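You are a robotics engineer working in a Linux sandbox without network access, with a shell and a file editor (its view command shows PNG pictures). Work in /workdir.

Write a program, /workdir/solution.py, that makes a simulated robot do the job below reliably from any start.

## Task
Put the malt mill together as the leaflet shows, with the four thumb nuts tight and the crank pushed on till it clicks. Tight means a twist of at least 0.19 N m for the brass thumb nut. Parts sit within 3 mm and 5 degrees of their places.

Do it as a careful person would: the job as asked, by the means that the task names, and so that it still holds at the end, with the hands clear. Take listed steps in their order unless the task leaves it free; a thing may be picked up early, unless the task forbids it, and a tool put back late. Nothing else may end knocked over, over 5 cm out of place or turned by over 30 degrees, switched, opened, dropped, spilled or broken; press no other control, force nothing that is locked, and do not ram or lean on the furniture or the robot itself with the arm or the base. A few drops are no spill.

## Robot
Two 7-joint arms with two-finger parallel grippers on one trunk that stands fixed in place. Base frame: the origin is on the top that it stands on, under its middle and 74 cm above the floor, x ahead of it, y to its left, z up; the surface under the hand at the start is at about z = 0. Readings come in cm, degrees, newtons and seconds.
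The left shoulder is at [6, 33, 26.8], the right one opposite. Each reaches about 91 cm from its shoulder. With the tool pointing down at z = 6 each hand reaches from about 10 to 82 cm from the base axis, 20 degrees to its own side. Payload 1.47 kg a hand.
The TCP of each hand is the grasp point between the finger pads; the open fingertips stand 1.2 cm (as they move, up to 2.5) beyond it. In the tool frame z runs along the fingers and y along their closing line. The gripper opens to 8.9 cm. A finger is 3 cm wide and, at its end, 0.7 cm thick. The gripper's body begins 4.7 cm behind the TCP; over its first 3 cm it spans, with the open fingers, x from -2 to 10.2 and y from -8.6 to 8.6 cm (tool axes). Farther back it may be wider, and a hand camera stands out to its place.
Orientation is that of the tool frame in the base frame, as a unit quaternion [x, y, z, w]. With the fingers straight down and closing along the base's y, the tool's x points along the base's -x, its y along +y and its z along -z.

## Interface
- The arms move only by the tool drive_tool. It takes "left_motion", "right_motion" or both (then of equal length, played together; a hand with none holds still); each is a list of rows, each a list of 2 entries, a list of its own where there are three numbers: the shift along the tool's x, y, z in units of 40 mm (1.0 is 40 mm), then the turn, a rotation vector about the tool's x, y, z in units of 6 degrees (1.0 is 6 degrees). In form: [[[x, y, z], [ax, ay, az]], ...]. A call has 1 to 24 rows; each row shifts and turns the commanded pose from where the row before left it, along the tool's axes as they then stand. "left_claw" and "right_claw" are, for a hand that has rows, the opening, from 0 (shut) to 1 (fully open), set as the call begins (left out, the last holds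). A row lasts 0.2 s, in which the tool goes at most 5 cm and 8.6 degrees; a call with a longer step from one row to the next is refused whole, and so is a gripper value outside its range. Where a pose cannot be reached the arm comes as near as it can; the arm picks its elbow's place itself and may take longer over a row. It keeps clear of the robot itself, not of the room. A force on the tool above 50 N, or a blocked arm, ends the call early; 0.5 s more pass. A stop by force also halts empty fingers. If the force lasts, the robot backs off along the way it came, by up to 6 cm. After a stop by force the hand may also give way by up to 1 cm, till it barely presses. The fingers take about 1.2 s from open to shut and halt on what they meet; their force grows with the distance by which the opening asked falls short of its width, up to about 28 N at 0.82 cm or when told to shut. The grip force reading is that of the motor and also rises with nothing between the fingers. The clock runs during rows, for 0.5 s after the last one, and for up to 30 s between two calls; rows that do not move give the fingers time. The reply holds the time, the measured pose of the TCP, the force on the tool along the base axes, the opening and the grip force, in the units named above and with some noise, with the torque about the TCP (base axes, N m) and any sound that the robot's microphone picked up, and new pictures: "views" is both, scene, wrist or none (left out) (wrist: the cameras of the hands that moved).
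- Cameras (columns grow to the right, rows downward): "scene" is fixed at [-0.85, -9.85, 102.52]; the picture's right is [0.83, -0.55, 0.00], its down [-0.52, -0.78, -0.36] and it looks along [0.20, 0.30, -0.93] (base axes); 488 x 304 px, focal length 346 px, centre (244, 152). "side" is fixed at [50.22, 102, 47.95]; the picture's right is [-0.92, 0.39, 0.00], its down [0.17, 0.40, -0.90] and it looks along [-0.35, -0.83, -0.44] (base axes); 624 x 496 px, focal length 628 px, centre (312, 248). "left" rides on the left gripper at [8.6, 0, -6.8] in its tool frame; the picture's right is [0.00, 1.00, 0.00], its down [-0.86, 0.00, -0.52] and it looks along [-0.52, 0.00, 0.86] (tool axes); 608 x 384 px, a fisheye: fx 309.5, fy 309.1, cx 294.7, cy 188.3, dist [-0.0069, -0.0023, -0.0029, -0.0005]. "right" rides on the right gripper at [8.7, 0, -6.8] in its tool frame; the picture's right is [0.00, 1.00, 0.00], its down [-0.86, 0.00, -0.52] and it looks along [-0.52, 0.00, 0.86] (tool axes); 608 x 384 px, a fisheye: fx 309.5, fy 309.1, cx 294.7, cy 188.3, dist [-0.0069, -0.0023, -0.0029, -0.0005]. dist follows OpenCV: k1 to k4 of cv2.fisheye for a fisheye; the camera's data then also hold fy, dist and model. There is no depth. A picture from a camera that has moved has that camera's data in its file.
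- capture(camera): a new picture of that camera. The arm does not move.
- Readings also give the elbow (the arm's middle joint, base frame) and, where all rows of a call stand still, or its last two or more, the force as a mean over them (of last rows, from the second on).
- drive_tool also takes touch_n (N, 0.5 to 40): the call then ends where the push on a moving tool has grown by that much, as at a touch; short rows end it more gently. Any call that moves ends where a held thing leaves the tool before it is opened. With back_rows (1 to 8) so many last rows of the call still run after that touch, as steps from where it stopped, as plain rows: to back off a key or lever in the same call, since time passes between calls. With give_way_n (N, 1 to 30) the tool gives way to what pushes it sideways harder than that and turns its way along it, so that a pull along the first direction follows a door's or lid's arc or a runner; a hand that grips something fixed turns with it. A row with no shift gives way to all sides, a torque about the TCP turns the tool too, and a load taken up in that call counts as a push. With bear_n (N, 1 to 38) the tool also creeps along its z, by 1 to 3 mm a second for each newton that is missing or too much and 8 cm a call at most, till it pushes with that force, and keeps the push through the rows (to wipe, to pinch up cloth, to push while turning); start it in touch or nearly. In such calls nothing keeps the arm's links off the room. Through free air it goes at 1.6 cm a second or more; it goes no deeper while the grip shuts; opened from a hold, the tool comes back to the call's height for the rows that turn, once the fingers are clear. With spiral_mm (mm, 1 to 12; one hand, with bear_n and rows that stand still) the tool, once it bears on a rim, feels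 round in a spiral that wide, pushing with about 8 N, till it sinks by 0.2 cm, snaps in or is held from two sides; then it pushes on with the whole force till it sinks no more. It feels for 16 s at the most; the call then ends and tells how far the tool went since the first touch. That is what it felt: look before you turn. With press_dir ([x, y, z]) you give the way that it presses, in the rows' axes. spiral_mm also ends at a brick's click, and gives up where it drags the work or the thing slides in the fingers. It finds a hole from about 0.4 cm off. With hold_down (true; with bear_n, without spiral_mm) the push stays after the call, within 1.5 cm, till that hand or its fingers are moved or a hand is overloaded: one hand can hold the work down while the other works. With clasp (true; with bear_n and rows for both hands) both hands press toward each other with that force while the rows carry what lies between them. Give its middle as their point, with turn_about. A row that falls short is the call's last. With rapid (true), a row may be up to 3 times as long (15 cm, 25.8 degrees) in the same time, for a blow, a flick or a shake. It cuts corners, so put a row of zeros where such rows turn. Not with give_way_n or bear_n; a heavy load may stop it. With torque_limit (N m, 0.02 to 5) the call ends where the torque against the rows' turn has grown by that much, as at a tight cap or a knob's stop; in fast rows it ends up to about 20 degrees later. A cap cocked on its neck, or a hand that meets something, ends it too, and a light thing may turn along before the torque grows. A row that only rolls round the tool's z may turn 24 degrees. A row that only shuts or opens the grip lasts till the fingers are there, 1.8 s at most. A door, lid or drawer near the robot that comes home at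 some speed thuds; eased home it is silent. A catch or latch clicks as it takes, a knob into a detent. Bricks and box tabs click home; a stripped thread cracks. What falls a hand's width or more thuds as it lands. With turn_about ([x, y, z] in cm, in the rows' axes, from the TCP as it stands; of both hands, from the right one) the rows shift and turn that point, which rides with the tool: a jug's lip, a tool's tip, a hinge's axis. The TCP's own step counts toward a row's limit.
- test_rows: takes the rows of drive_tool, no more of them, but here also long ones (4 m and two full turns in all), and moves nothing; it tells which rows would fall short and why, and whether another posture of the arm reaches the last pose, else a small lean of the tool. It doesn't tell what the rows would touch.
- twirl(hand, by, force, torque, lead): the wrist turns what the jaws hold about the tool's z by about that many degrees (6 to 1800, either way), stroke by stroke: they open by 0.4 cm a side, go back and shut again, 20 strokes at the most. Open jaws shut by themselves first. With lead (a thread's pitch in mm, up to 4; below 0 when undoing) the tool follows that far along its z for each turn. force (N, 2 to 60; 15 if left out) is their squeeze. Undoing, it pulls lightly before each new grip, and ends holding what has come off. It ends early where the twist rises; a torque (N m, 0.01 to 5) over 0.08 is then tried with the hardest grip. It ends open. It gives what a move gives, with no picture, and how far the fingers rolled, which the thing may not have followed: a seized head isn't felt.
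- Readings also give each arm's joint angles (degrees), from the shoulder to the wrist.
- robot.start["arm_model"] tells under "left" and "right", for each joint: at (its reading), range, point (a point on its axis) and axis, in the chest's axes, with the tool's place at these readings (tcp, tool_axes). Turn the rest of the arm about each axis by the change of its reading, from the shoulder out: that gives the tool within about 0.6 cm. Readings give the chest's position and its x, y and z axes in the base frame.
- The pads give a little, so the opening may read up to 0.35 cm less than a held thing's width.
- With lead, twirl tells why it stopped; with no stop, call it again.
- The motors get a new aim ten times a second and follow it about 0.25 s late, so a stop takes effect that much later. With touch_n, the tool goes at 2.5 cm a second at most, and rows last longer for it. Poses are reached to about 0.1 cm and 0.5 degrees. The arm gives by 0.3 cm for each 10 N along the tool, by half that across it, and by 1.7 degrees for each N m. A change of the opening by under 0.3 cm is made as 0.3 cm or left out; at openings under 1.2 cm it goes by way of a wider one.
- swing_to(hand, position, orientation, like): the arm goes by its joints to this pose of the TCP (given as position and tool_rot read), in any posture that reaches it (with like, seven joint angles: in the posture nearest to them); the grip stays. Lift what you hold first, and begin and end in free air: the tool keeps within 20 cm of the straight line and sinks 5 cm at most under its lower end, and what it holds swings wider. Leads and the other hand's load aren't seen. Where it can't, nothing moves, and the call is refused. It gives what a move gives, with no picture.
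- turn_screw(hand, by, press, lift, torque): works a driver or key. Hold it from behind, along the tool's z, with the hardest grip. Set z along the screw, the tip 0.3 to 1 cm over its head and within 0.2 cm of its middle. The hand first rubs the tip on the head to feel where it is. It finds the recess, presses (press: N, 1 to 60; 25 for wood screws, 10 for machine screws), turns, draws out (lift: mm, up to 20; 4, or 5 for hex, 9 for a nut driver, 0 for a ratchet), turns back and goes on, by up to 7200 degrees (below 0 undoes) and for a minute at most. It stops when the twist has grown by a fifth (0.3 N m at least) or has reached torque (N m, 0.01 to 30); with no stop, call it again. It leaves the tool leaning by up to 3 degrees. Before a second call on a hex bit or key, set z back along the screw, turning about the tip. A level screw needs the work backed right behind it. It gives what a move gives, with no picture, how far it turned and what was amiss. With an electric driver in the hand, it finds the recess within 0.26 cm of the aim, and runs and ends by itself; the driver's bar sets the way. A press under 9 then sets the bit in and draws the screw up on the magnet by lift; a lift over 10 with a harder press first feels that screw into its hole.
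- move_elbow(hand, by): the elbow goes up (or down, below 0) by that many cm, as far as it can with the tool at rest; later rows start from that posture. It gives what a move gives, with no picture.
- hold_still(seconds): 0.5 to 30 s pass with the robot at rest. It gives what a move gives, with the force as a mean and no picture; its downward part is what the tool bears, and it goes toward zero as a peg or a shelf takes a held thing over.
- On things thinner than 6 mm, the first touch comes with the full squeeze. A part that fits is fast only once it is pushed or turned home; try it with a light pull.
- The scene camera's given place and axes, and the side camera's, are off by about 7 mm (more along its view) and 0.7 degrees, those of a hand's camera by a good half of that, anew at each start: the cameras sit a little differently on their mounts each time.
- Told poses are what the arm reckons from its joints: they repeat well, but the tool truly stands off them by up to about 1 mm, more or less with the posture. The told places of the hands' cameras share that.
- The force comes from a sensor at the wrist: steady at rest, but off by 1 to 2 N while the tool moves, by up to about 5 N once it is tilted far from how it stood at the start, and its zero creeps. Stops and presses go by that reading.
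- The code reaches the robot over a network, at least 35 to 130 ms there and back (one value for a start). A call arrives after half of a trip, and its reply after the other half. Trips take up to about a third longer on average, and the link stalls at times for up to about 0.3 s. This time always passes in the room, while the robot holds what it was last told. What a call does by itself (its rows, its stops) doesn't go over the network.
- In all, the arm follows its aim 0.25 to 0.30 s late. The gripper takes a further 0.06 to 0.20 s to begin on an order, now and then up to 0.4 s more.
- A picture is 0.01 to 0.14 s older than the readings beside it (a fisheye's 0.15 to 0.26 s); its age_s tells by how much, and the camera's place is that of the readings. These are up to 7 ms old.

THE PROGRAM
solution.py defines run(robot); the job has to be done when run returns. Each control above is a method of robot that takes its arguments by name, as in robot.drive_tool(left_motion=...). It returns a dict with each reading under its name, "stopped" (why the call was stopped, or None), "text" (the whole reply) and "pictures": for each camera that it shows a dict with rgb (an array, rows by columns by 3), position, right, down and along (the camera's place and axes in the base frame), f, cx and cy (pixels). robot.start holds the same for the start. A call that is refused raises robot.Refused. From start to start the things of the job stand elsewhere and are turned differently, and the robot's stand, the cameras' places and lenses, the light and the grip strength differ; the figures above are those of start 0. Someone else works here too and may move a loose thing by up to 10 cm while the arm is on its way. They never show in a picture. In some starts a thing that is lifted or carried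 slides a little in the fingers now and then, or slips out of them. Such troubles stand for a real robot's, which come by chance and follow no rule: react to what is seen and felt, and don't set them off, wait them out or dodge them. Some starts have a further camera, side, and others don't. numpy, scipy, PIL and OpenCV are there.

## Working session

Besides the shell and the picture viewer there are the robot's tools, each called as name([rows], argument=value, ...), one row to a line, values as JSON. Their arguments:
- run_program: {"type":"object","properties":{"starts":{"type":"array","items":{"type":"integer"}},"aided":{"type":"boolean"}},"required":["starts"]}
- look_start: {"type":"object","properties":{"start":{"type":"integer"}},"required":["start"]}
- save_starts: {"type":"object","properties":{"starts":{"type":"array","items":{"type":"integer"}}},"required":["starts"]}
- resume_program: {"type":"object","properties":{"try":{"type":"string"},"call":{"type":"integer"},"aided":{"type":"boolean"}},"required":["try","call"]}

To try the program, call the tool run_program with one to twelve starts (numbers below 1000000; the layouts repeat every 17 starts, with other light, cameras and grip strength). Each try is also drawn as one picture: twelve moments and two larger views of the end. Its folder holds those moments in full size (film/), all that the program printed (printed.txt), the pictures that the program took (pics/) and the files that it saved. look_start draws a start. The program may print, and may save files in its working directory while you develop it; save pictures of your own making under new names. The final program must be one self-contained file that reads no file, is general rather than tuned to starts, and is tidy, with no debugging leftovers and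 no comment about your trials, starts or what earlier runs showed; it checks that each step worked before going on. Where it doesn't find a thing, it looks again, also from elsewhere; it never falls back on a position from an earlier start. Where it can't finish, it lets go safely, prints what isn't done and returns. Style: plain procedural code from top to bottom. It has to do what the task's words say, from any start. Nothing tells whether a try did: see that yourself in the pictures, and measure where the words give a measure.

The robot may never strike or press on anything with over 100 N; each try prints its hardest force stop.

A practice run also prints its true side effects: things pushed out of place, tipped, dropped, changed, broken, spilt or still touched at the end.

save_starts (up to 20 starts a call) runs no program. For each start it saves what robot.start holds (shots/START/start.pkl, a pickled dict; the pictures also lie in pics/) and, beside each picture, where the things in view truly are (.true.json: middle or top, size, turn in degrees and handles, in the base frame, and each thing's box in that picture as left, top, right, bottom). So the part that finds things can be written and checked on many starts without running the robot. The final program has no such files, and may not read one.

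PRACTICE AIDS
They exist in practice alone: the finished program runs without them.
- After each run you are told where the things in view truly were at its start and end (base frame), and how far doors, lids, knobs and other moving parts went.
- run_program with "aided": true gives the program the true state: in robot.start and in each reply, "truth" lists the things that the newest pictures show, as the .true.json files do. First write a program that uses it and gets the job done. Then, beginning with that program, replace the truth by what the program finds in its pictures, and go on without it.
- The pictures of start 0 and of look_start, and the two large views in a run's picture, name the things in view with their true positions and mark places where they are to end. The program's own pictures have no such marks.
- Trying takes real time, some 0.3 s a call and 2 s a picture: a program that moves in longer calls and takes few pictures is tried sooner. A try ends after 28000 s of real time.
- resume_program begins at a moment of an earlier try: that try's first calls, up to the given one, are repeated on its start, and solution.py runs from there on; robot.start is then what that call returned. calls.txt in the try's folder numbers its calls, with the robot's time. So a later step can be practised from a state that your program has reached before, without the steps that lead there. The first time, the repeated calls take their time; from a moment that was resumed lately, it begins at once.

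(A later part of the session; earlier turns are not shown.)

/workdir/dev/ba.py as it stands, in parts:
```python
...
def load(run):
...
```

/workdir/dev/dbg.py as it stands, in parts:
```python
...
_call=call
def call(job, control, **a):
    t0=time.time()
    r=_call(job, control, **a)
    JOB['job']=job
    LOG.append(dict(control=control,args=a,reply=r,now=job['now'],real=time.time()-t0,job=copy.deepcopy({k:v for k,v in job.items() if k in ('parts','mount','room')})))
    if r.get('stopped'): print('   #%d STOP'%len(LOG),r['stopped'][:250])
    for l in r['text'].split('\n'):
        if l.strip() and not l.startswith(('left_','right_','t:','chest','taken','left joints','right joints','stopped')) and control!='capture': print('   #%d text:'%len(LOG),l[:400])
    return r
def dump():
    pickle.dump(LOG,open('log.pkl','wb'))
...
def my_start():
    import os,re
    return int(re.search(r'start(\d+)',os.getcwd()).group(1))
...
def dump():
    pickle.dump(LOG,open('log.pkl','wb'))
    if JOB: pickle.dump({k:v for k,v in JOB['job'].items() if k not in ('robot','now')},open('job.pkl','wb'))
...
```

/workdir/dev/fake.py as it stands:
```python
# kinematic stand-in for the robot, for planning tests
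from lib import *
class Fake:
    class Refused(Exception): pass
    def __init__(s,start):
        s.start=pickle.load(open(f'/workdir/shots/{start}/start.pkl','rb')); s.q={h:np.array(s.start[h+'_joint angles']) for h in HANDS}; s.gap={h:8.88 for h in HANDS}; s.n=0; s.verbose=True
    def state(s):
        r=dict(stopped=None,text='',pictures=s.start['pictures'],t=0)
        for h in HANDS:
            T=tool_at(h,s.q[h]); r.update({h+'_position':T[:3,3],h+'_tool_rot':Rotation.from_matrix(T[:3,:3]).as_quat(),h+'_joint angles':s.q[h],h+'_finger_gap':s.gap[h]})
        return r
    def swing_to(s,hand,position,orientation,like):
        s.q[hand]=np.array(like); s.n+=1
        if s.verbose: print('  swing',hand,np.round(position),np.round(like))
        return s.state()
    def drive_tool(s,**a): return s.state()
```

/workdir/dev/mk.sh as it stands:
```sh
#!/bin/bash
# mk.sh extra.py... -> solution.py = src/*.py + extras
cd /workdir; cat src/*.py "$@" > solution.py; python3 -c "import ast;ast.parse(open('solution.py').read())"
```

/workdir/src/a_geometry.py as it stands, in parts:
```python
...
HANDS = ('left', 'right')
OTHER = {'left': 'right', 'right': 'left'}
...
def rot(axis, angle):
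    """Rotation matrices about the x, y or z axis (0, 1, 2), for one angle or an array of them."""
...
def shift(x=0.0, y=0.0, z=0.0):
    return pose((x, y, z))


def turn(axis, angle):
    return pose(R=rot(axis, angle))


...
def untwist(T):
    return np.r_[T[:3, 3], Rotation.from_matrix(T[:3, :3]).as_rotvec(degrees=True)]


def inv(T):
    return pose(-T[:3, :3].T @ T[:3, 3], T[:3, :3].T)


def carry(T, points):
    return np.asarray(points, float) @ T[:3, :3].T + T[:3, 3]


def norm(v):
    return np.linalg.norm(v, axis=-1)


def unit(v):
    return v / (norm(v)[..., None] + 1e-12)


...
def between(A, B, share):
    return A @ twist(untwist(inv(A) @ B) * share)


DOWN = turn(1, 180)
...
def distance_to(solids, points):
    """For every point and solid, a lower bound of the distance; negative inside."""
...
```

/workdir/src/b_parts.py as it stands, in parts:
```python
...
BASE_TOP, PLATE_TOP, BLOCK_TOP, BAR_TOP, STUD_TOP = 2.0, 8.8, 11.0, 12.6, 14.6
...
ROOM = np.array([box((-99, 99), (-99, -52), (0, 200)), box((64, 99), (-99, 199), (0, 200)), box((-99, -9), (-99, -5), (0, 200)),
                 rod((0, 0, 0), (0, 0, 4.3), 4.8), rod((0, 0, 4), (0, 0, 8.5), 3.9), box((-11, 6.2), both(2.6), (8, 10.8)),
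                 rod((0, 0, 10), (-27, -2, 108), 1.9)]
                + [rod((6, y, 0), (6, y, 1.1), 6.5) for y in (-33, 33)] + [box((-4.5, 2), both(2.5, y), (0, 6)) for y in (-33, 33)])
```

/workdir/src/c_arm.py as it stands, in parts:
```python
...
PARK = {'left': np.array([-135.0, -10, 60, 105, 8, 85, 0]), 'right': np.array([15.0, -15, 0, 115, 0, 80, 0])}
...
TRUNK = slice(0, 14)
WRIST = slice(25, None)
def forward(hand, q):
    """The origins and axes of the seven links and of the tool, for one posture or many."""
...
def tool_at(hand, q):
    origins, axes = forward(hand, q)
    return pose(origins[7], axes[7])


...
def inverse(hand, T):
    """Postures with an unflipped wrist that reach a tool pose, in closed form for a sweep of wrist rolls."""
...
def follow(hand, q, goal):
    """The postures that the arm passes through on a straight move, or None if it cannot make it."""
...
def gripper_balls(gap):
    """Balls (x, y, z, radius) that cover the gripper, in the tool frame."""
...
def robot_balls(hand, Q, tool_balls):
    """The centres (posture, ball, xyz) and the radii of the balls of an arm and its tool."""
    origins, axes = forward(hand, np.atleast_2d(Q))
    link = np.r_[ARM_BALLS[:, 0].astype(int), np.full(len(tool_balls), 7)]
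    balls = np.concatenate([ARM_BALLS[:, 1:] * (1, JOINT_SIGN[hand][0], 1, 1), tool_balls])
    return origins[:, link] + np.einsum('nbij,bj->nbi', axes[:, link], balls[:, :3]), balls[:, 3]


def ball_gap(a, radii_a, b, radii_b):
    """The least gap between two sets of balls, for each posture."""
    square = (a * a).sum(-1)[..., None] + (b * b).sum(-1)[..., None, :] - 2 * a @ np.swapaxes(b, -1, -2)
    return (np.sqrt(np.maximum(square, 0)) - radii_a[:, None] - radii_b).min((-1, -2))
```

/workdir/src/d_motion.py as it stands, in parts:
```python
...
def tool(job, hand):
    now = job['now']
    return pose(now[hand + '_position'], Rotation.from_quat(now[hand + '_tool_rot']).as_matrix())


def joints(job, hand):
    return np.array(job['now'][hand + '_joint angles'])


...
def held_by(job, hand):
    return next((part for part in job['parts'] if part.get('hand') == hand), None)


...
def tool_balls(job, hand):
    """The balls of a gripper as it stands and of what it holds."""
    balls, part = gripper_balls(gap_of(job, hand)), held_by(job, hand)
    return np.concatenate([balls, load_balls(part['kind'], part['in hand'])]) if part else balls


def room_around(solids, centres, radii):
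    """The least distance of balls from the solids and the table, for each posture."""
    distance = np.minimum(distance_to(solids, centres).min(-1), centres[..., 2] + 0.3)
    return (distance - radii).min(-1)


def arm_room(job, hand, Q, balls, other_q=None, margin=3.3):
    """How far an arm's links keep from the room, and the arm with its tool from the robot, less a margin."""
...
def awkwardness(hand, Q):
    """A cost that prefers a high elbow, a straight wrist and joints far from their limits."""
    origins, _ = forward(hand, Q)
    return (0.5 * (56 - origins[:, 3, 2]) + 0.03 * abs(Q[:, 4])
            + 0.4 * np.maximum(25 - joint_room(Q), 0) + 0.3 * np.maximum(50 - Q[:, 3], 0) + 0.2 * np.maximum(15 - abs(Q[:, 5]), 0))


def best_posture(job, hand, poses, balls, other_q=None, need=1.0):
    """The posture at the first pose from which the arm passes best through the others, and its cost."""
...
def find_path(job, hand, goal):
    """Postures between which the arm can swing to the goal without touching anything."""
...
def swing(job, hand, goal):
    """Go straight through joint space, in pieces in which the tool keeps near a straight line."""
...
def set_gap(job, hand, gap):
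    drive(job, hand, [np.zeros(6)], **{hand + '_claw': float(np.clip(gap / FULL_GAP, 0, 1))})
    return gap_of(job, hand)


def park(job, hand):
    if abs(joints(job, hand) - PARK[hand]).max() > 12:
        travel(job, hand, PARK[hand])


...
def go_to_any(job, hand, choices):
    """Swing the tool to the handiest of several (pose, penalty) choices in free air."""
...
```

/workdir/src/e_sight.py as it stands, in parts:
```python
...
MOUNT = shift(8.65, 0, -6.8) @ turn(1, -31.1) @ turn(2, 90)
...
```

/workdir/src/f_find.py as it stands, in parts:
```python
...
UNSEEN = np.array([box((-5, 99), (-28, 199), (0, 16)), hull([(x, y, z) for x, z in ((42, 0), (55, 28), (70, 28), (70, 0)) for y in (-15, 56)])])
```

View /workdir/runs/012_start12/film.png

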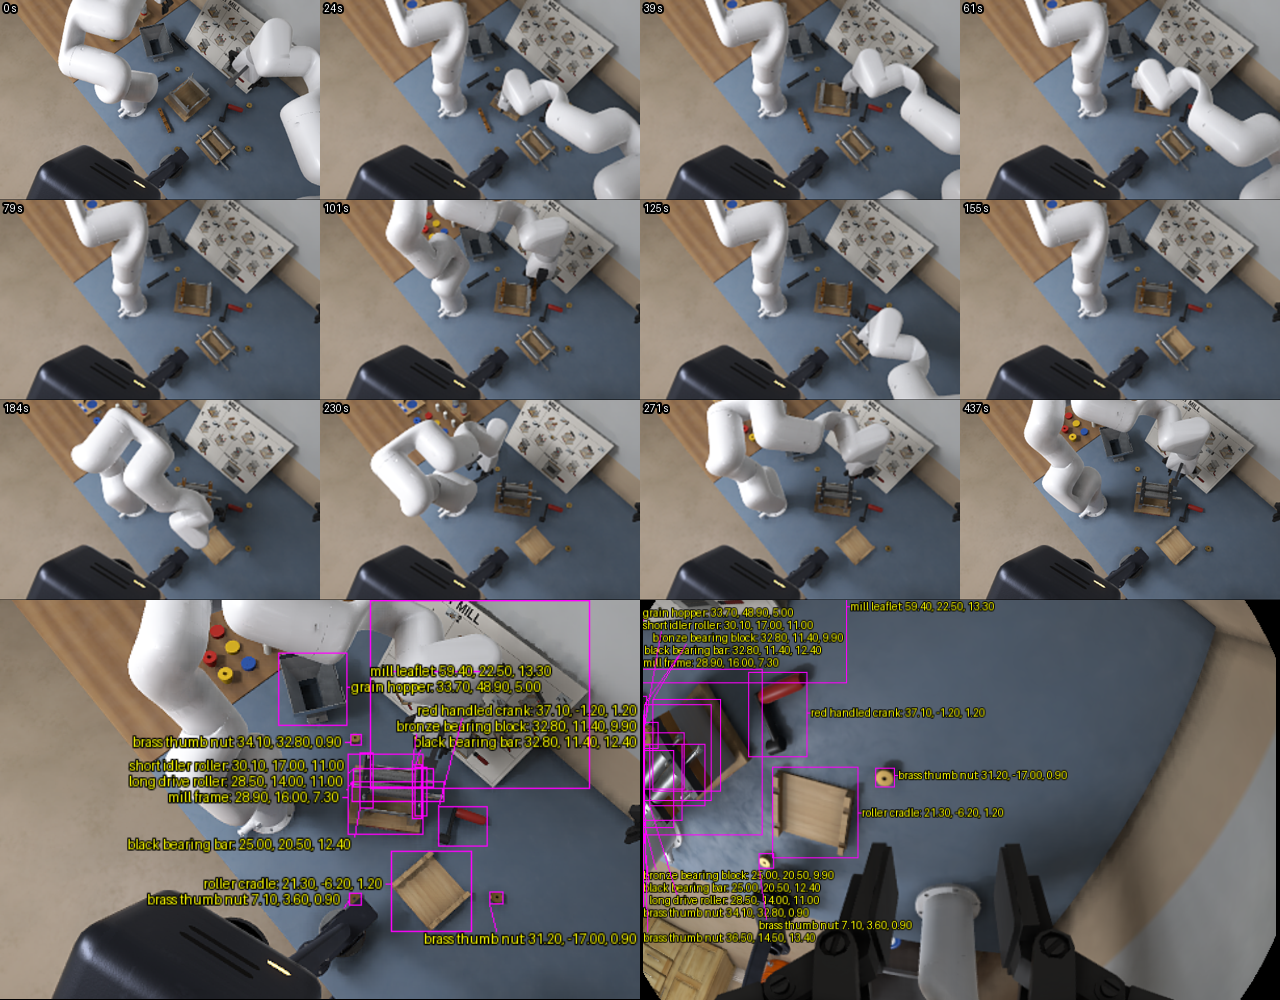

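```bash
cd /workdir
cd dev; cat > q3.py <<'EOF'
from fake import *
exec(open('/workdir/dev/dbg.py').read())
call=_call
for s,n in ((4,66),(9,67)):
    R=Fake(s); L=pickle.load(open(f'/workdir/runs/012_start{s}/log.pkl','rb'))
    job=pickle.load(open(f'/workdir/runs/012_start{s}/job.pkl','rb')); F=job['frame']
    now=L[n-1]['now']; R.q={h:np.array(now[h+'_joint angles']) for h in HANDS}; R.gap={h:now[h+'_finger_gap'] for h in HANDS}; job.update(robot=R,now=R.state())
    part=held_by(job,'left'); print(s,R.q)
    for a in (0,180):
        poses=[F['pose']@shift(6,0,PLATE_TOP+z)@turn(2,a)@inv(part['in hand']) for z in (9.6,0)]
        q,c=best_posture(job,'left',poses,gripper_balls(2.7),PARK['right']); print(q,c)
        if q is not None:
            P=find_path(job,'left',q); print(np.round(P), [tool_at('left',x)[:3,3].round() for x in P])
            Q=np.linspace(P[-2] if len(P)>1 else R.q['left'],q,6); b=tool_balls(job,'left'); ce,ra=robot_balls('left',Q,b); o,orad=robot_balls('right',R.q['right'],tool_balls(job,'right'))
            print(' other',ball_gap(ce[:,6:],ra[6:],o,orad),'self',ball_gap(ce[:,WRIST],ra[WRIST],ce[:,TRUNK],ra[TRUNK]),'mast',room_around(ROOM[3:7],ce[:,6:],ra[6:]))
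EOF
python3 q3.py
```

```text
4 {'left': array([-140.8,   43.7,  152.8,  173.9,  -39.3,   75.8,  157.2]), 'right': array([ 11.4, -15. ,   3.1, 115.1,   0.8,  80.1,  -0.9])}
[-119.7    16.77  144.39  135.3    18.87   71.76 -121.  ] 7.728677274453897
[[-138.   55.  167.  147.  -26.  113.  147.]
 [-119.   19.  147.  105.   18.  101. -107.]
 [-120.   17.  144.  135.   19.   72. -121.]] [array([21., 37., 29.]), array([33., 11., 42.]), array([33., 11., 22.])]
 other [25.65 24.84 24.21 24.27 25.28 27.04] self [21.89 20.38 18.78 17.11 15.38 13.58] mast [21.6  21.6  21.6  21.6  21.28 18.56]
[-83.98  24.59 148.87 141.27 -42.12  75.97 125.  ] 5.0243874118227545
[[-138.   55.  167.  147.  -26.  113.  147.]
 [ -84.   25.  149.  141.  -42.   76.  125.]] [array([21., 37., 29.]), array([31., 10., 22.])]
 other [40.23 35.8  31.23 27.02 23.87 22.57] self [ 2.13  6.13  9.19 11.95 14.81 15.13] mast [21.6  21.6  19.81 18.43 17.41 15.24]
9 {'left': array([-40.2, -22. ,  33.1, 159.9,   7.8,  69.3, -14.2]), 'right': array([ 14. , -14.9,   0.8, 114.9,   0.2,  80. ,  -0.3])}
[ 24.71 -32.34  31.07 149.56 -16.56  56.83 -87.  ] 5.732239331647044
[[-39. -36.  27. 148.   7.  95. -19.]
 [ 25. -36.  27. 134. -15.  75. -97.]
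 [ 25. -32.  31. 150. -17.  57. -87.]] [array([23., 37., 21.]), array([31., 11., 34.]), array([31., 11., 22.])]
 other [22.26 22.17 22.44 23.07 24.02 24.92] self [18.13 17.17 16.19 15.2  14.2  13.19] mast [16.98 16.97 16.97 16.41 14.03 12.93]
[-16.31 -12.65  34.93 130.27  29.47  82.86  39.  ] 3.7398937245320223
[[-39. -36.  27. 148.   7.  95. -19.]
 [-17. -16.  31. 114.  29. 102.  44.]
 [-16. -13.  35. 130.  29.  83.  39.]] [array([23., 37., 21.]), array([33., 13., 34.]), array([33., 13., 22.])]
 other [26.1  25.97 26.08 26.48 27.17 27.86] self [19.67 19.71 18.87 17.94 16.99 16.02] mast [16.58 16.58 16.57 16.57 16.56 16.56]
```

```bash
cd /workdir; python3 - <<'EOF'
s=open('dev/dbg.py').read()
s=s.replace("    r=_call(job, control, **a)\n","""    try: r=_call(job, control, **a)
    except job['robot'].Refused as e:
        print('   REFUSED',control,str(e)[:80],'from',np.round(joints(job,a.get('hand','left'))),'to',np.round(a.get('like',0)),np.round(a.get('position',0))); raise
""")
open('dev/dbg.py','w').write(s)
EOF
cat > dev/x5.py <<'EOF'
def run(robot):
    job=pickle.load(open('/workdir/runs/012_start9/job.pkl','rb')); job.update(robot=robot,now=robot.start)
    F=job['frame']; h='left'; part=held_by(job,h); q0=joints(job,h)
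    for a in (0,180):
        T=F['pose']@shift(6,0,PLATE_TOP+9.6)@turn(2,a)@inv(part['in hand'])
        Q=inverse(h,T); Q=Q[arm_room(job,h,Q,tool_balls(job,h))>1]; Q=Q[np.argsort(awkwardness(h,Q)+0.015*abs(Q-q0).sum(1))]
        done=[]
        for q in Q:
            if len(done)<5 and all(abs(q-d).max()>25 for d in done) and abs(q-q0).max()<150:
                done.append(q)
                try:
                    call(job,'swing_to',hand=h,position=T[:3,3].tolist(),orientation=Rotation.from_matrix(T[:3,:3]).as_quat().tolist(),like=q.tolist()); print('ok',q.round(),joints(job,h).round())
                    swing(job,h,q0)
                except (robot.Refused,Stuck) as e:
                    tr=forward(h,np.linspace(joints(job,h),q,8))[0][:,7]; print(tr.round()[:,2], tr[:,0].round())
EOF
dev/mk.sh dev/dbg.py dev/x5.py
```

```text
(no output)
```

resume_program(try="012_start9", call=69)

```text
start 9: the program ran to its end; ended at 135 s after 18 calls; force stops 0; side effects: mill block1 is still touched; picture: runs/013_start9/film.png
truly, at the start (base frame, cm): mill frame middle [30.4, 18.0, 7.3], turned -96.0 degrees; bronze bearing block middle [11.9, 12.1, 1.1], turned -58.0 degrees; black bearing bar middle [36.8, 35.3, 1.4], turned -67.0 degrees; bronze bearing block middle [21.7, 36.5, 1.1], turned -87.0 degrees; black bearing bar middle [37.2, 47.6, 1.4], turned 178.0 degrees; long drive roller middle [21.4, -10.8, 2.2], turned 179.0 degrees; short idler roller middle [28.4, -9.8, 2.2], turned 179.0 degrees; grain hopper middle [22.2, 51.3, 5.0], turned 17.0 degrees; brass thumb nut middle [13.1, -16.0, 0.9], turned -108.0 degrees; brass thumb nut middle [36.4, -1.5, 0.9], turned -164.0 degrees; brass thumb nut middle [36.3,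 -14.4, 0.9], turned -81.0 degrees; brass thumb nut middle [43.6, 13.2, 0.9], turned -78.0 degrees; red handled crank middle [48.1, -8.8, 1.2], turned -13.0 degrees; mill leaflet middle [58.8, 23.9, 13.3], turned -88.0 degrees; roller cradle middle [24.9, -9.7, 1.1], turned -91.0 degrees
truly, at the end (base frame, cm): mill frame middle [29.1, 17.0, 7.3], turned -58.0 degrees; bronze bearing block middle [26.0, 22.1, 9.9], turned 122.0 degrees; black bearing bar middle [36.8, 35.3, 1.4], turned -67.0 degrees; bronze bearing block middle [30.8, 26.2, 22.1], turned -74.0 degrees; black bearing bar middle [37.2, 47.6, 1.4], turned 178.0 degrees; long drive roller middle [21.4, -10.8, 2.2], turned 179.0 degrees; short idler roller middle [28.4, -9.8, 2.2], turned 179.0 degrees; grain hopper middle [22.2, 51.3, 5.0], turned 17.0 degrees; brass thumb nut middle [13.1, -16.0, 0.9], turned -108.0 degrees; brass thumb nut middle [36.4, -1.5, 0.9], turned -164.0 degrees; brass thumb nut middle [36.3, -14.4, 0.9], turned -81.0 degrees; brass thumb nut middle [43.6, 13.2, 0.9], turned -78.0 degrees; red handled crank middle [48.1, -8.8, 1.2], turned -13.0 degrees; mill leaflet middle [58.8, 23.9, 13.3], turned -88.0 degrees; roller cradle middle [24.9, -9.7, 1.1], turned -91.0 degrees; red banded airlock middle [42.2, 63.5, 5.5], turned 90.0 degrees
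   REFUSED swing_to it found no way there; nothing moved from [-80. -14.  84. 118.  12. 108.  19.] to [-85.  32. 149. 146. -47.  75. -61.] [31. 11. 22.]
[24. 21. 19. 18. 17. 17. 19. 22.] [32. 31. 31. 31. 31. 31. 32. 31.]
ok [ 25. -32.  31. 150. -17.  57. -87.] [ 26. -32.  30. 149. -17.  57. -87.]
ok [ 52. -27.   7. 148. -31.  62. -75.] [ 51. -28.   8. 149. -30.  62. -75.]
ok [  -1.  -48.   54.  150.   10.   56. -109.] [   1.  -46.   52.  150.    6.   55. -106.]
   REFUSED swing_to it found no way there; nothing moved from [-80. -14.  85. 118.  12. 108.  19.] to [-59.  45. 130. 144. -58.  91. -51.] [31. 11. 22.]
[24. 22. 21. 19. 19. 18. 19. 22.] [32. 31. 30. 30. 30. 31. 32. 31.]
   REFUSED swing_to it found no way there; nothing moved from [-80. -14.  85. 118.  12. 108.  19.] to [-105.   17.  130.  132.   13.   75.   55.] [33. 13. 22.]
[24. 22. 21. 20. 19. 20. 20. 22.] [32. 33. 33. 33. 33. 33. 33. 33.]
ok [-34. -17.  51. 130.  33.  86.  35.] [-32. -16.  49. 130.  33.  85.  36.]
ok [ -4. -11.  24. 131.  27.  82.  41.] [ -5. -12.  24. 131.  28.  82.  41.]
ok [ 25. -10.  -4. 131.  23.  79.  45.] [ 24. -10.  -3. 131.  23.  79.  45.]
ok [ 52. -12. -29. 131.  19.  77.  49.] [ 49. -12. -26. 131.  20.  78.  48.]
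```

```bash
cd /workdir/dev; cat > q4.py <<'EOF'
from lib import *
rows=[]
def feat(h,a,b):
    Q=np.linspace(a,b,30); o,ax=forward(h,Q); tr=o[:,7]
    ce,ra=robot_balls(h,Q,gripper_balls(3))
    fore=slice(17,25)
    d=tr[-1]-tr[0]; t=((tr-tr[0])@d/(d@d+1e-9)).clip(0,1)
    return [tr[[0,-1],2].min()-tr[:,2].min(), norm(tr-tr[0]-t[:,None]*d).max(), ball_gap(ce[:,fore],ra[fore],ce[:,:12],ra[:12]).min(), ball_gap(ce[:,WRIST],ra[WRIST],ce[:,TRUNK],ra[TRUNK]).min(), abs(b[2]), b[1]]
for f in sorted(glob.glob('/workdir/runs/0*/log.pkl')):
    try: L=pickle.load(open(f,'rb'))
    except Exception as e: continue
    for p,e in zip(L,L[1:]):
        if e['control']=='swing_to' and 'like' in e['args']:
            h=e['args']['hand']; rows.append(feat(h,np.array(p['now'][h+'_joint angles']),np.array(e['now'][h+'_joint angles'])))
rows=np.array(rows); print(len(rows)); 
for k,n in enumerate(['sink','bulge','fore','wrist','q3','q2']): print(n,np.sort(rows[:,k])[:5].round(1),np.sort(rows[:,k])[-8:].round(1))
for a,b in [([-80,-14,84,118,12,108,19],[-85,32,149,146,-47,75,-61]),([-80,-14,84,118,12,108,19],[-59,45,130,144,-58,91,-51]),([-80,-14,84,118,12,108,19],[-105,17,130,132,13,75,55]),([-134,56,165,147,-27,114,149],[-84,25,149,141,-42,76,125]),([-134,56,165,147,-27,114,149],[-119,19,147,105,18,101,-107])]:
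    print(np.round(feat('left',np.array(a,float),np.array(b,float)),1))
EOF
python3 q4.py
```

```text
Traceback (most recent call last):
  File "/workdir/dev/q4.py", line 13, in <module>
    if e['control']=='swing_to' and 'like' in e['args']:
       ~^^^^^^^^^^^
KeyError: 'control'
```

```bash
cd /workdir/dev; sed -i "s/if e\['control'\]=='swing_to'/if isinstance(e,dict) and e.get('control')=='swing_to' and 'now' in e/" q4.py; python3 q4.py
```

```text
414
sink [0. 0. 0. 0. 0.] [1.  1.  1.2 1.3 1.3 1.4 1.8 2.8]
bulge [0.  0.  0.  0.1 0.1] [ 8.5  8.5  8.7  8.7  9.   9.3  9.3 10.9]
fore [3.5 4.2 4.2 5.1 5.1] [10.9 10.9 10.9 10.9 10.9 11.1 11.1 11.1]
wrist [1.7 2.7 2.7 3.5 3.5] [27.  27.  27.  27.1 27.1 27.1 27.1 27.7]
q3 [0. 0. 0. 0. 0.] [143.4 143.4 144.8 146.4 147.3 149.4 154.1 164.8]
q2 [-73.  -71.1 -69.1 -67.  -57.9] [42.4 42.6 43.2 49.5 54.6 55.6 62.7 65.8]
[  4.7   6.4   7.9  11.1 149.   32. ]
[  3.2   5.5   8.   10.  130.   45. ]
[  2.4   3.7   8.   11.3 130.   17. ]
[  0.    4.4   8.    1.5 149.   25. ]
[  0.    1.2   8.    1.5 147.   19. ]
```

```bash
cd /workdir/dev; cat > q5.py <<'EOF'
from lib import *
L=pickle.load(open('/workdir/runs/012_start10/log.pkl','rb'))
for k in range(55,len(L)):
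    e=L[k]; n=e['now']; q=np.array(n['left_joint angles']); ce,ra=robot_balls('left',q,gripper_balls(n['left_finger_gap']))
    D=norm(ce[0,25:,None]-ce[0,None,:14])-ra[25:,None]-ra[None,:14]; i,j=np.unravel_index(D.argmin(),D.shape)
    print(k+1,e['control'],q.round(),n['left_position'],n['left_finger_gap'],'%.1f'%D.min(),i+25,j,e['reply']['stopped'])
print(L[-2]['reply']['text'][:900])
print({k:v for k,v in L[-2]['reply'].items() if not k.startswith(('left_','right_','pict','text','chest'))})
EOF
python3 q5.py; grep -l test_rows ../runs/*/calls.txt; grep -h -i -A3 "test" ../runs/00[1-6]*/printed.txt | cut -c1-500 | head -20
```

```text
56 swing_to [-138.  -12.    2.  133.  -12.   81.   -1.] [-19.06, 50.6, 20.31] 2.68 19.1 25 13 None
57 swing_to [-153.  -18.  -46.  162.  -29.   78.   -4.] [-3.93, 22.54, 8.18] 2.68 6.6 33 1 None
58 drive_tool [-152.  -17.  -46.  162.  -29.   77.   -5.] [-4.07, 22.49, 8.1] 2.68 6.7 33 1 None
59 drive_tool [-152.  -17.  -46.  162.  -29.   77.   -5.] [-4.06, 22.49, 8.1] 2.68 6.7 33 1 None
60 drive_tool [-155.  -15.  -49.  167.  -34.   70.   -4.] [-0.83, 21.93, 5.22] 2.68 4.8 49 2 None
61 drive_tool [-155.  -15.  -49.  167.  -34.   70.   -4.] [-0.87, 21.95, 5.2] 2.68 4.8 49 2 None
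62 drive_tool [-155.  -15.  -49.  167.  -34.   70.   -4.] [-0.87, 21.95, 5.2] 2.68 4.8 49 2 None
63 drive_tool [-155.  -15.  -49.  167.  -34.   70.   -4.] [-0.87, 21.95, 5.2] 0.0 5.2 50 2 None
t: 85.3
left_position: [-0.87, 21.95, 5.2]
left_tool_rot: [0.089, 0.918, -0.041, 0.383]
left_contact_force: [0.1, -0.1, -1.1]
left_ft_torque: [-0.02, -0.11, 0.0]
left_finger_gap: 2.68
left_grip_force: 0.1
left_joint angles: [-154.7, -15.3, -49.0, 167.4, -34.4, 70.4, -3.5]
left_elbow: [8.29, 27.5, 56.01]
left hand out of reach, approached as far as the arm can: row 1 (row 1: the arm would meet the robot's body; short by 0.4 cm and 0.0 degrees)
right_position: [44.88, -22.43, 33.48]
right_tool_rot: [0.991, 0.133, 0.001, 0.002]
right_contact_force: [0.0, 0.2, 0.0]
right_ft_torque: [-0.03, 0.0, 0.0]
right_finger_gap: 2.68
right_grip_force: 0.0
right_joint angles: [14.4, -14.8, 0.8, 114.8, 0.0, 79.9, -0.1]
right_elbow: [3.62, -33.5, 56.5]
left joints allow a turn about the tool's z of: [0.0, -150.0]
chest position: [-0.01, -0.01, 26.8]
chest axes: [[1.0, 0.0, 0.0], [0.0, 1.0, 0.0], [0.0, 0.0,
{'stopped': None, 't': 85.3, 'left hand out of reach, approached as far as the arm can': "row 1 (row 1: the arm would meet the robot's body; short by 0.4 cm and 0.0 degrees)", "left joints allow a turn about the tool's z of": [0.0, -150.0]}
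../runs/005_start0/calls.txt
../runs/006_start4/calls.txt
```

```bash
cd /workdir; cat > dev/x6.py <<'EOF'
def run(robot):
    job=dict(robot=robot,now=robot.start,parts=[],room=np.concatenate([ROOM,UNSEEN]),mount={h:MOUNT for h in HANDS})
    rnd=np.random.default_rng(my_start()); out=[]
    for h in ('right','left'):
        park(job,OTHER[h]); set_gap(job,h,3)
        for base in ([(25,10,25)] if h=='right' else [(28,15,25),(25,52,25)]):
          for yaw in (0,90,180,270):
            try: go_to_any(job,h,[(shift(*base)@turn(2,yaw)@DOWN,0)])
            except Stuck as e: continue
            q0=joints(job,h); T0=tool(job,h); n=0
            for _ in range(300):
                if n>=12: break
                tgt=np.array([6,33.]) if rnd.random()<0.75 or base[1]>40 else np.array([2,0.])
                d=unit(np.array(base[:2])-tgt); a=rnd.uniform(-70,70); d=rot(2,a)[:2,:2]@d
                R=turn(2,yaw+rnd.uniform(-45,45))@DOWN@turn(1,rnd.choice([0,-15,15,-30,30,-45,45]))
                A=shift(*(tgt+24*d),3.5)@R; B=shift(*(tgt+4*d),3.5)@R
                p1=follow(h,q0,A)
                if p1 is None: continue
                ce,ra=robot_balls(h,p1,gripper_balls(8.8))
                if ball_gap(ce[:,WRIST],ra[WRIST],ce[:,TRUNK],ra[TRUNK]).min()<5: continue
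                poses=[T0]+[between(T0,A,k/3) for k in (1,2,3)]+[between(A,B,k/20) for k in range(1,21)]
                rows=[untwist(inv(a)@b) for a,b in zip(poses,poses[1:])]
                try: r=robot.test_rows(**{h+'_motion':[[(v[:3]/4).tolist(),(v[3:]/6).tolist()] for v in rows]})
                except robot.Refused as e: print(e); continue
                n+=1; out.append(dict(h=h,q0=q0,qo=joints(job,OTHER[h]),poses=poses,r=r))
                if len(out)<4: print({k:v for k,v in r.items() if k!='pictures'})
    pickle.dump(out,open('tests.pkl','wb')); print(len(out))
EOF
dev/mk.sh dev/dbg.py dev/x6.py
```

```text
(no output)
```

run_program(starts=[4], aided=true)

```text
start 4: the program ran to its end; ended at 72 s after 161 calls; force stops 0; side effects: none; picture: runs/014_start4/film.png
truly, at the start (base frame, cm): mill frame middle [28.5, 20.1, 7.3], turned -93.0 degrees; bronze bearing block middle [6.5, 19.6, 1.1], turned -142.0 degrees; black bearing bar middle [37.0, 36.0, 1.4], turned -46.0 degrees; bronze bearing block middle [20.9, 38.3, 1.1], turned 25.0 degrees; black bearing bar middle [42.5, 10.0, 1.4], turned -31.0 degrees; long drive roller middle [18.2, -10.6, 2.2], turned -170.0 degrees; short idler roller middle [24.9, -8.2, 2.2], turned -170.0 degrees; grain hopper middle [34.4, 55.3, 5.0], turned 155.0 degrees; brass thumb nut middle [15.0, 25.2, 0.9], turned 175.0 degrees; brass thumb nut middle [44.2, 26.5, 0.9], turned -106.0 degrees; brass thumb nut middle [51.8, -3.8, 0.9], turned 4.0 degrees; brass thumb nut middle [12.6, 5.1, 0.9], turned -86.0 degrees; red handled crank middle [35.2, -9.4, 1.2], turned -2.0 degrees; red banded airlock middle [42.2, 68.5, 5.5], turned 90.0 degrees; white airlock bell middle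 [34.7, 68.5, 2.1], turned 90.0 degrees; blue banded airlock middle [42.2, 75.5, 5.5], turned 90.0 degrees
truly, at the end (base frame, cm): mill frame middle [28.5, 20.1, 7.3], turned -93.0 degrees; bronze bearing block middle [6.5, 19.6, 1.1], turned -142.0 degrees; black bearing bar middle [37.0, 36.0, 1.4], turned -46.0 degrees; bronze bearing block middle [20.9, 38.3, 1.1], turned 25.0 degrees; black bearing bar middle [42.5, 10.0, 1.4], turned -31.0 degrees; long drive roller middle [18.2, -10.6, 2.2], turned -170.0 degrees; short idler roller middle [24.9, -8.2, 2.2], turned -170.0 degrees; grain hopper middle [34.4, 55.3, 5.0], turned 155.0 degrees; brass thumb nut middle [15.0, 25.2, 0.9], turned 175.0 degrees; brass thumb nut middle [44.2, 26.5, 0.9], turned -106.0 degrees; brass thumb nut middle [51.8, -3.8, 0.9], turned 4.0 degrees; brass thumb nut middle [12.6, 5.1, 0.9], turned -86.0 degrees; red handled crank middle [35.2, -9.4, 1.2], turned -2.0 degrees; yellow bung middle [20.7, 68.5, 1.6], turned 90.0 degrees; blue dust cap middle [28.0, 68.5, 0.6], turned 90.0 degrees; white airlock bell middle [34.7, 68.5, 2.1], turned 90.0 degrees
 arm would meet the robot's body; short by 0.9 cm and 0.0 degrees; no clear posture reaches the last pose from here)", 'right hand would fall short': "row 14, 15, 16, 17, 18, 19, 20, 21, 22, 23 (row 14: the arm would meet the robot's body; short by 0.9 cm and 0.0 degrees; no clear posture reaches the last pose from here)", 'truth': [{'name': 'mill frame', 'centre': [28.5, 20.1, 7.3], 'size': [17.0, 15.0, 14.6], 'yaw': -93.0, 'tilt': 0, 'foot_top_z': [0.0, 14.6]}, {'name': 'bronze bearing block', 'centre': [6.5, 19.6, 1.1], 'size': [1.6, 12.4, 2.2], 'yaw': -142.0, 'tilt': 0, 'foot_top_z': [0.0, 2.2]}, {'name': 'black bearing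 bar', 'centre': [37.0, 36.0, 1.4], 'size': [1.6, 12.4, 2.8], 'yaw': -46.0, 'tilt': 0, 'foot_top_z': [0.0, 2.8]}, {'name': 'bronze bearing block', 'centre': [20.9, 38.3, 1.1], 'size': [1.6, 12.4, 2.2], 'yaw': 25.0, 'tilt': 0, 'foot_top_z': [0.0, 2.2]}, {'name': 'black bearing bar', 'centre': [42.5, 10.0, 1.4], 'size': [1.6, 12.4, 2.8], 'yaw': -31.0, 'tilt': 0, 'foot_top_z': [0.0, 2.8]}, {'name': 'long drive roller', 'centre': [18.2, -10.6, 2.2], 'size': [3.0, 3.0, 20.0], 'yaw': -170.0, 'tilt': 90, 'foot_top_z': [0.4, 3.9]}, {'name': 'short idler roller', 'centre': [24.9, -8.2, 2.2], 'size': [3.0, 3.0, 17.6], 'yaw': -170.0, 'tilt': 90, 'foot_top_z': [0.4, 3.9]}, {'name': 'grain hopper', 'centre': [34.4, 55.3, 5.0], 'size': [17.0, 12.8, 10.0], 'yaw': 155.0, 'tilt': 0, 'foot_top_z': [0.0, 10.0]}, {'name': 'brass thumb nut', 'centre': [15.0, 25.2, 0.9], 'size': [2.6, 2.5, 1.7], 'yaw': 175.0, 'tilt': 0, 'foot_top_z': [0.0, 1.7]}, {'name': 'brass thumb nut', 'centre': [44.2, 26.5, 0.9], 'size': [2.6, 2.5, 1.7], 'yaw': -106.0, 'tilt': 0, 'foot_top_z': [0.0, 1.7]}, {'name': 'brass thumb nut', 'centre': [51.8, -3.8, 0.9], 'size': [2.6, 2.5, 1.7], 'yaw': 4.0, 'tilt': 0, 'foot_top_z': [0.0, 1.7]}, {'name': 'brass thumb nut', 'centre': [12.6, 5.1, 0.9], 'size': [2.6, 2.5, 1.7], 'yaw': -86.0, 'tilt': 0, 'foot_top_z': [0.0, 1.7]}, {'name': 'red handled crank', 'centre': [35.2, -9.4, 1.2], 'size': [9.8, 2.4, 9.2], 'yaw': -2.0, 'tilt': 90, 'foot_top_z': [0.0, 2.4]}, {'name': 'red bung', 'centre': [20.7, 75.5, 1.6], 'size': [3.9, 3.9, 3.2], 'yaw': 90.0, 'tilt': 0, 'foot_top_z': [0.0, 3.2]}, {'name': 'roller cradle', 'centre': [21.4, -8.8, 1.1], 'size': [13.2, 12.0, 2.3], 'yaw': -80.0, 'tilt': 0, 'foot_top_z': [0.0, 2.3]}, {'name': 'yellow bung', 'centre': [20.7, 68.5, 1.6], 'size': [3.9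, 3.9, 3.2], 'yaw': 90.0, 'tilt': 0, 'foot_top_z': [0.0, 3.2]}]}
144
```

```bash
cd /workdir/dev; cat > q6.py <<'EOF'
from lib import *
import re
T=pickle.load(open('/workdir/runs/014_start4/tests.pkl','rb'))
print([k for k in T[0]['r'] if k!='truth'], T[0]['r']['text'][:400])
B=[]
for t in T:
    h=t['h']; txt=t['r'].get(h+' hand would fall short')
    if not txt: continue
    m=re.search(r'\(row (\d+): ([^;]*); short by ([\d.]+) cm and ([\d.]+)',txt)
    k=int(m.group(1)); why=m.group(2); sh=float(m.group(3))
    if 'body' not in why and 'meet' not in why or k<5: B.append((why,k,None)); continue
    P=t['poses']; X=between(P[k],P[k-1],min(sh,1)); q=t['q0']
    for G in P[1:k]+[X]:
        p=follow(h,q,G)
        if p is None: break
        q=p[-1]
    else: B.append((why,k,dict(h=h,q=q,qo=t['qo'],X=X,sh=sh)))
from collections import Counter
print(Counter((b[0],b[2] is None) for b in B))
D=[b[2] for b in B if b[2]]
pickle.dump(D,open('/tmp/bound.pkl','wb'))
for d in D[::2]:
    h=d['h']; gb=gripper_balls(3); ce,ra=robot_balls(h,d['q'],gb); ce=ce[0]
    o,orad=robot_balls(OTHER[h],d['qo'],gb); o=o[0]
    M1=norm(ce[25:,None]-ce[None,:14])-ra[25:,None]-ra[None,:14]; M2=norm(ce[6:,None]-o[None])-ra[6:,None]-orad[None]; M3=distance_to(ROOM[3:7],ce[6:])-ra[6:,None]
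    def f(M,a): i,j=np.unravel_index(M.argmin(),M.shape); return '%5.1f %2d/%2d'%(M.min(),i+a,j)
    col=carry(inv(d['X']),[(6,33,z) for z in (5,12)]+[(0,0,9)])
    print(h[0],'self',f(M1,25),'other',f(M2,6),'mast',f(M3,6),'sh',d['sh'],'q4 %.0f'%d['q'][3],'col',col[1].round(1),'pitch %.0f'%np.degrees(np.arcsin(d['X'][2,0])))
EOF
python3 q6.py
```

```text
['stopped', 'text', 'right hand would fall short', 'pictures'] right hand would fall short: row 21, 22, 23 (row 21: the arm would meet the robot's body; short by 0.9 cm and 0.0 degrees; no clear posture reaches the last pose from here)
Counter({("the arm would meet the robot's body", False): 73, ('joint 4 at its end (1 is at the shoulder)', True): 24, ('the arm would meet the other arm', False): 7, ('the arm would meet the other arm', True): 6, ("the arm would meet the robot's body", True): 6, ('joint 4, 7 at its end (1 is at the shoulder)', True): 2, ('joint 2, 4 at its end (1 is at the shoulder)', True): 2, ('the arm is stretched', True): 1, ('joint 5, 7 at its end (1 is at the shoulder)', True): 1})
r self  19.2 25/10 other  14.1 31/ 5 mast   0.7 36/ 0 sh 0.9 q4 117 col [ -7.3  23.6 -19.3] pitch 45
r self  28.4 25/13 other   3.7 49/ 1 mast  14.0 73/ 2 sh 0.9 q4 71 col [ 6.7 13.9 -5.4] pitch 45
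r self  29.5 25/13 other   3.3 36/ 0 mast  13.2 10/ 2 sh 0.4 q4 49 col [10.8  9.2 -1.2] pitch 45
r self  21.3 25/10 other   2.5 49/ 1 mast  10.0 28/ 2 sh 0.4 q4 111 col [ 4.  13.4 -7.5] pitch 30
r self  10.3 25/10 other  18.4 49/ 2 mast  -1.0 83/ 2 sh 0.5 q4 148 col [-2.4 29.5 -8.5] pitch -0
r self  23.2 25/10 other   2.5 36/ 0 mast  13.8 29/ 2 sh 0.7 q4 100 col [11.5  7.4 -0.5] pitch 45
r self  19.8 25/10 other   0.3 79/ 3 mast   0.6 22/ 3 sh 0.9 q4 108 col [-10.9  -4.9  -8.5] pitch -0
r self  16.5 25/10 other   2.0 57/ 0 mast   4.7 32/ 2 sh 0.9 q4 116 col [-12.8  -2.6   0.8] pitch -45
r self  25.5 25/10 other  -0.2 31/ 8 mast   2.7 16/ 3 sh 1.1 q4 83 col [-13.    9.3 -17.3] pitch 30
r self  25.8 25/10 other  -0.3 31/ 8 mast   2.7 16/ 3 sh 1.2 q4 81 col [-11.4  10.8 -16.4] pitch 30
r self  18.2 25/10 other   2.2 73/ 1 mast  -3.8 20/ 3 sh 0.5 q4 112 col [  2.3 -13.3  -8.5] pitch 30
r self  26.3 25/10 other   0.7 31/ 6 mast  12.4 29/ 2 sh 0.7 q4 97 col [-10.8  -8.1 -11.7] pitch 15
r self  24.4 25/10 other   2.2 78/ 3 mast  10.0 29/ 2 sh 1.2 q4 107 col [ -3.1 -12.4 -11.6] pitch 30
r self   4.7 25/10 other  19.8 57/ 0 mast  -0.4 50/ 2 sh 1.1 q4 160 col [-18.5 -21.7   6.5] pitch -45
r self  28.1 25/13 other   2.5 31/ 5 mast  11.1 29/ 2 sh 0.6 q4 88 col [ -5.1 -11.7 -17.1] pitch 45
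r self  12.8 25/10 other   9.3 60/ 0 mast  -5.3 29/ 3 sh 1.0 q4 142 col [ 12.8 -14.4   0.8] pitch 45
r self  25.0 25/13 other   3.9 73/ 1 mast   9.6 29/ 2 sh 0.6 q4 106 col [  5.9 -14.6  -6.1] pitch 45
r self  21.8 25/10 other   3.2 60/ 0 mast  12.6 29/ 2 sh 0.4 q4 108 col [12.9 -6.   0.8] pitch 45
r self  22.0 25/10 other   2.8 31/ 6 mast   6.2 79/ 1 sh 1.3 q4 111 col [ 14.9   7.  -12.8] pitch -15
l self   2.3 49/ 1 other  36.0 29/ 8 mast   9.4 73/ 0 sh 0.5 q4 177 col [ 4.8 13.4 -7.3] pitch 45
l self   6.4 26/ 9 other  14.8 83/ 8 mast  -1.9 51/ 2 sh 0.9 q4 154 col [-17.3  27.5 -19.8] pitch 30
l self  10.6 25/10 other  15.7 31/ 8 mast  -2.8 52/ 2 sh 0.5 q4 157 col [-24.5  22.8  -8.5] pitch -0
l self  16.7 25/10 other   5.4 31/ 8 mast  -0.8 50/ 2 sh 1.1 q4 136 col [-33.5  19.    0.2] pitch -15
l self  13.5 25/10 other  10.2 31/ 8 mast  -2.4 52/ 2 sh 1.0 q4 146 col [-30.2  15.3  -0.7] pitch -15
l self   7.7 25/10 other  16.7 55/ 8 mast  -1.8 74/ 2 sh 0.4 q4 156 col [ 16.5 -30.2 -13.2] pitch -15
l self   2.2 57/ 0 other  35.2 31/ 8 mast  10.3 31/ 2 sh 1.1 q4 177 col [-12.2  -4.   -2.8] pitch -30
l self  13.1 25/10 other   9.6 31/ 8 mast  -3.0 76/ 2 sh 1.1 q4 144 col [ 19.9 -30.2  -3.5] pitch 15
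l self   6.2 25/10 other  18.4 55/ 8 mast  -1.5 76/ 2 sh 1.3 q4 160 col [ 19.2 -25.8 -14. ] pitch -15
l self  13.7 25/10 other  10.1 31/ 8 mast  -3.0 76/ 2 sh 1.1 q4 146 col [ 26.7 -21.6  -1.6] pitch 15
l self   2.0 83/ 4 other  35.8 31/ 8 mast  10.3 31/ 2 sh 1.3 q4 178 col [11.  -7.8 -3.5] pitch 30
l self   2.9 60/ 0 other  41.6  8/ 8 mast  17.0  8/ 0 sh 1.2 q4 168 col [10.4 -9.1 -1.6] pitch 45
l self   2.8 36/ 0 other  42.5  8/ 8 mast  17.2  8/ 0 sh 1.3 q4 167 col [11.4  8.  -0.7] pitch 45
l self   1.9 26/ 6 other  40.8 10/10 mast  16.9  8/ 1 sh 0.8 q4 177 col [ 3.1 15.3 -8.9] pitch 45
l self   2.4 33/ 0 other  42.8  8/ 8 mast  17.5  8/ 0 sh 0.6 q4 165 col [-12.1   6.2   0.1] pitch -45
l self   2.8 33/ 0 other  40.1 10/ 9 mast  17.0  8/ 0 sh 1.3 q4 176 col [-12.9   0.5  -2.4] pitch -30
l self   2.8 33/ 0 other  42.2  8/ 8 mast  17.0  8/ 0 sh 1.1 q4 164 col [-12.8   5.3   0.8] pitch -45
l self   3.4 37/ 0 other  41.2  8/ 8 mast  17.0  8/ 0 sh 0.4 q4 169 col [-9.9 10.  -2.1] pitch -45
l self   1.8 33/ 0 other  38.9 18/10 mast  14.2 18/ 3 sh 1.0 q4 177 col [-12.    0.4  -2.9] pitch -30
l self   1.8 33/ 0 other  42.6  8/ 8 mast  17.3  8/ 0 sh 1.0 q4 166 col [-11.9   5.4  -0.1] pitch -45
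l self   0.8 25/ 9 other  37.2 22/10 mast  15.3 29/ 2 sh 1.0 q4 176 col [11.2 -8.9 -3.3] pitch 30
```

```bash
cd /workdir/dev; cat > q7.py <<'EOF'
from lib import *
D=pickle.load(open('/tmp/bound.pkl','rb'))
L=pickle.load(open('/workdir/runs/012_start10/log.pkl','rb')); n=L[-2]['now']
D.append(dict(h='left',q=np.array(n['left_joint angles']),X=tool_at('left',n['left_joint angles']),sh=0))
rows=[]
for d in D:
    X=d['X']
    if norm(X[:2,3]-(6,33))>17: continue
    def dist(b): 
        c=carry(X,b[:,:3]); r=norm(c[:,:2]-(6,33))-b[:,3]; return r.min(), c[r.argmin(),2]
    g=gripper_balls(3); ns=21
    grp={'tip':np.r_[0:4,21+0:21+4],'pad':np.r_[4:13,25:34]}
    side=(len(g)-4)//2
    idx=lambda a,b: np.r_[a:b,side+a:side+b]
    ce,ra=robot_balls(d['h'],d['q'],g); w=(norm(ce[0,25:32,:2]-(6,33))-ra[25:32]).min()
    rows.append([dist(g[idx(0,4)])[0],dist(g[idx(4,15)])[0],dist(g[idx(15,17)])[0],dist(g[idx(17,22)])[0],dist(g[idx(22,23)])[0],dist(g[-2:])[0],w,norm(X[:2,3]-(6,33)),np.degrees(np.arcsin(X[2,0])),abs(unit(X[:2,3]-(6,33))@X[:2,1]),d['sh']])
rows=np.array(rows); print('tip pad link body rear cam wrist tcp pitch |y.radial| sh'); print(np.round(rows[np.argsort(rows[:,0])],1))
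EOF
python3 q7.py
```

```text
tip pad link body rear cam wrist tcp pitch |y.radial| sh
[[  6.7   7.3  10.   10.6  11.   19.2  14.4  10.  -45.    0.5   1. ]
 [  6.7   7.4  10.4  10.3   8.1  18.2   9.1   9.  -30.    0.    1. ]
 [  6.7   7.3  10.1  10.    8.3  18.5   9.5   9.5 -30.    0.3   0.5]
 [  6.9   7.7  11.2  11.8  11.5  19.8  17.1   9.9 -45.    0.3   0.9]
 [  7.    7.6  10.    9.9   8.6  18.7   5.8  10.  -30.    0.4   1.1]
 [  7.1   7.7  10.7  10.7   8.6  18.6   7.4   9.5 -30.    0.1   0.5]
 [  7.2   8.   11.6  12.2  11.7  20.1  14.8  10.  -45.    0.2   1. ]
 [  7.3   7.8  10.4  10.9  11.4  19.6  14.6  10.6 -45.    0.6   0.6]
 [  7.4   7.7   9.8   9.8  16.7   8.3  21.6  10.7  45.    0.7   0.7]
 [  7.5   7.8   9.4   8.7   5.8  16.7  11.7   9.9 -15.    0.3   0.9]
 [  7.6   8.2  10.7  10.7   9.2  19.4   7.9  10.5 -30.    0.3   0.5]
 [  7.7   8.3  11.3  11.3   9.1  19.2   6.4  10.  -30.    0.    1.3]
 [  7.7   8.    9.9   9.8  16.8   8.7  13.   11.   45.    0.7   1.3]
 [  7.7   8.4  11.2  11.8  12.1  20.4  15.2  11.  -45.    0.5   1.1]
 [  7.8   8.    9.3   8.5  15.5   6.6   5.9  10.9  30.    0.7   0.9]
 [  7.8   7.9   9.1   9.   16.    8.7  13.2  11.   45.    0.8   1.2]
 [  7.9   8.1   9.6   9.5   9.1  18.8   7.3  11.  -30.    0.7   1.1]
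 [  7.9   8.    9.3   8.5  15.6   6.8   6.   11.   30.    0.7   1.3]
 [  7.9   8.6  11.9  12.5  12.4  20.8  15.5  11.  -45.    0.3   1. ]
 [  7.9   8.3  10.2  10.1   9.3  19.3   5.9  11.  -30.    0.6   1.1]
 [  7.9   7.9   8.9   8.7  15.7   8.7  11.7  11.   45.    0.9   1.3]
 [  7.9   8.5  11.   10.9   9.5  19.7   6.6  10.8 -30.    0.3   0.8]
 [  8.    8.8  12.4  13.   12.5  20.9  15.2  10.8 -45.    0.2   0.8]
 [  8.1   8.7  11.4  11.4  18.2   9.   23.8  11.4  45.    0.5   0.4]
 [  8.2   8.3   9.6   9.5  16.5   9.1  20.3  11.4  45.    0.8   0.4]
 [  8.3   8.    7.6   7.7  14.3   8.8  10.4  11.   45.    0.9   1. ]
 [  8.3   8.4   9.7  10.1  11.3  19.1  13.   11.5 -45.    0.8   0.5]
 [  8.4   8.3   9.    9.3  10.8  18.2  13.   11.4 -45.    0.9   0.4]
 [  8.9   9.   10.    9.2  16.2   7.9   6.8  12.   30.    0.7   1. ]
 [  9.2   9.    8.6   9.1  10.8  17.8  10.9  12.  -45.    0.9   1.2]
 [  9.3   9.9  12.9  12.2  18.2   6.1  19.9  11.7  30.    0.1   0.7]
 [  9.8   9.5  10.    7.6   5.2  15.9   7.3  11.9  -0.    0.4   0.9]
 [  9.9   9.8  10.3   7.8   5.3  16.    7.4  12.   -0.    0.4   1. ]
 [ 10.1   9.9   8.9   9.2  10.2  18.2  11.   12.9 -30.    0.9   0.9]
 [ 10.2  10.    9.5  10.   11.7  18.7  14.2  13.  -45.3   0.9   0. ]
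 [ 11.2  10.    7.4   8.1  12.6  11.8  13.8  13.4  30.    1.    0.4]
 [ 11.3  10.1   7.6   8.4  10.1  16.1  14.3  13.5 -30.    1.    0.5]
 [ 11.3  10.    7.2   7.6  10.6  13.1   9.4  13.6  15.    1.    0.6]
 [ 11.3   9.9   7.    7.8  11.5  12.2  12.4  13.5  30.    1.    0.5]
 [ 11.4  10.8   8.9   9.2  10.1  17.3   7.7  14.  -15.    0.9   1.1]
 [ 11.4  10.5   8.6   9.4  11.4  17.3  11.7  13.7 -45.    1.    0.7]
 [ 11.4  10.    7.2   8.   12.6  11.5   6.6  13.5  45.    1.    0.5]
 [ 11.6  10.5   7.6   8.1  10.7  14.2   9.3  13.9  -0.    1.    0.9]
 [ 11.7  10.7   8.6   9.1  14.6  11.8  18.9  13.9  45.    1.    0.9]
 [ 12.4  11.2   8.8   9.5  14.5  12.5  18.6  14.6  45.    1.    0.6]
 [ 12.8  12.1  10.5  10.2  10.   17.9   6.3  15.4  -0.    0.8   0.4]
 [ 12.9  11.5   9.8   7.7  13.    8.8   6.9  15.  -15.    0.7   1. ]
 [ 13.2  11.1   8.4   7.1   9.   13.3   8.6  15.   30.    0.8   1.2]
 [ 13.2  11.1   8.4   7.    8.9  13.3   8.5  15.   30.    0.8   1.2]
 [ 13.4  11.8   8.9   9.8  11.7  15.8   7.1  15.4 -45.    1.    0.4]
 [ 13.8  11.6   9.    7.1   8.7  13.8   8.   15.5  30.    0.8   0.5]
 [ 13.9  12.    9.    9.7  13.1  13.8   6.3  15.8  45.    1.    0.8]
 [ 13.9  12.6  11.7   8.2   7.3  16.6   6.   15.7  15.    0.5   0.7]
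 [ 13.9  11.7   9.3   6.8  11.5   9.6   7.2  15.6 -30.    0.7   0.6]]
```

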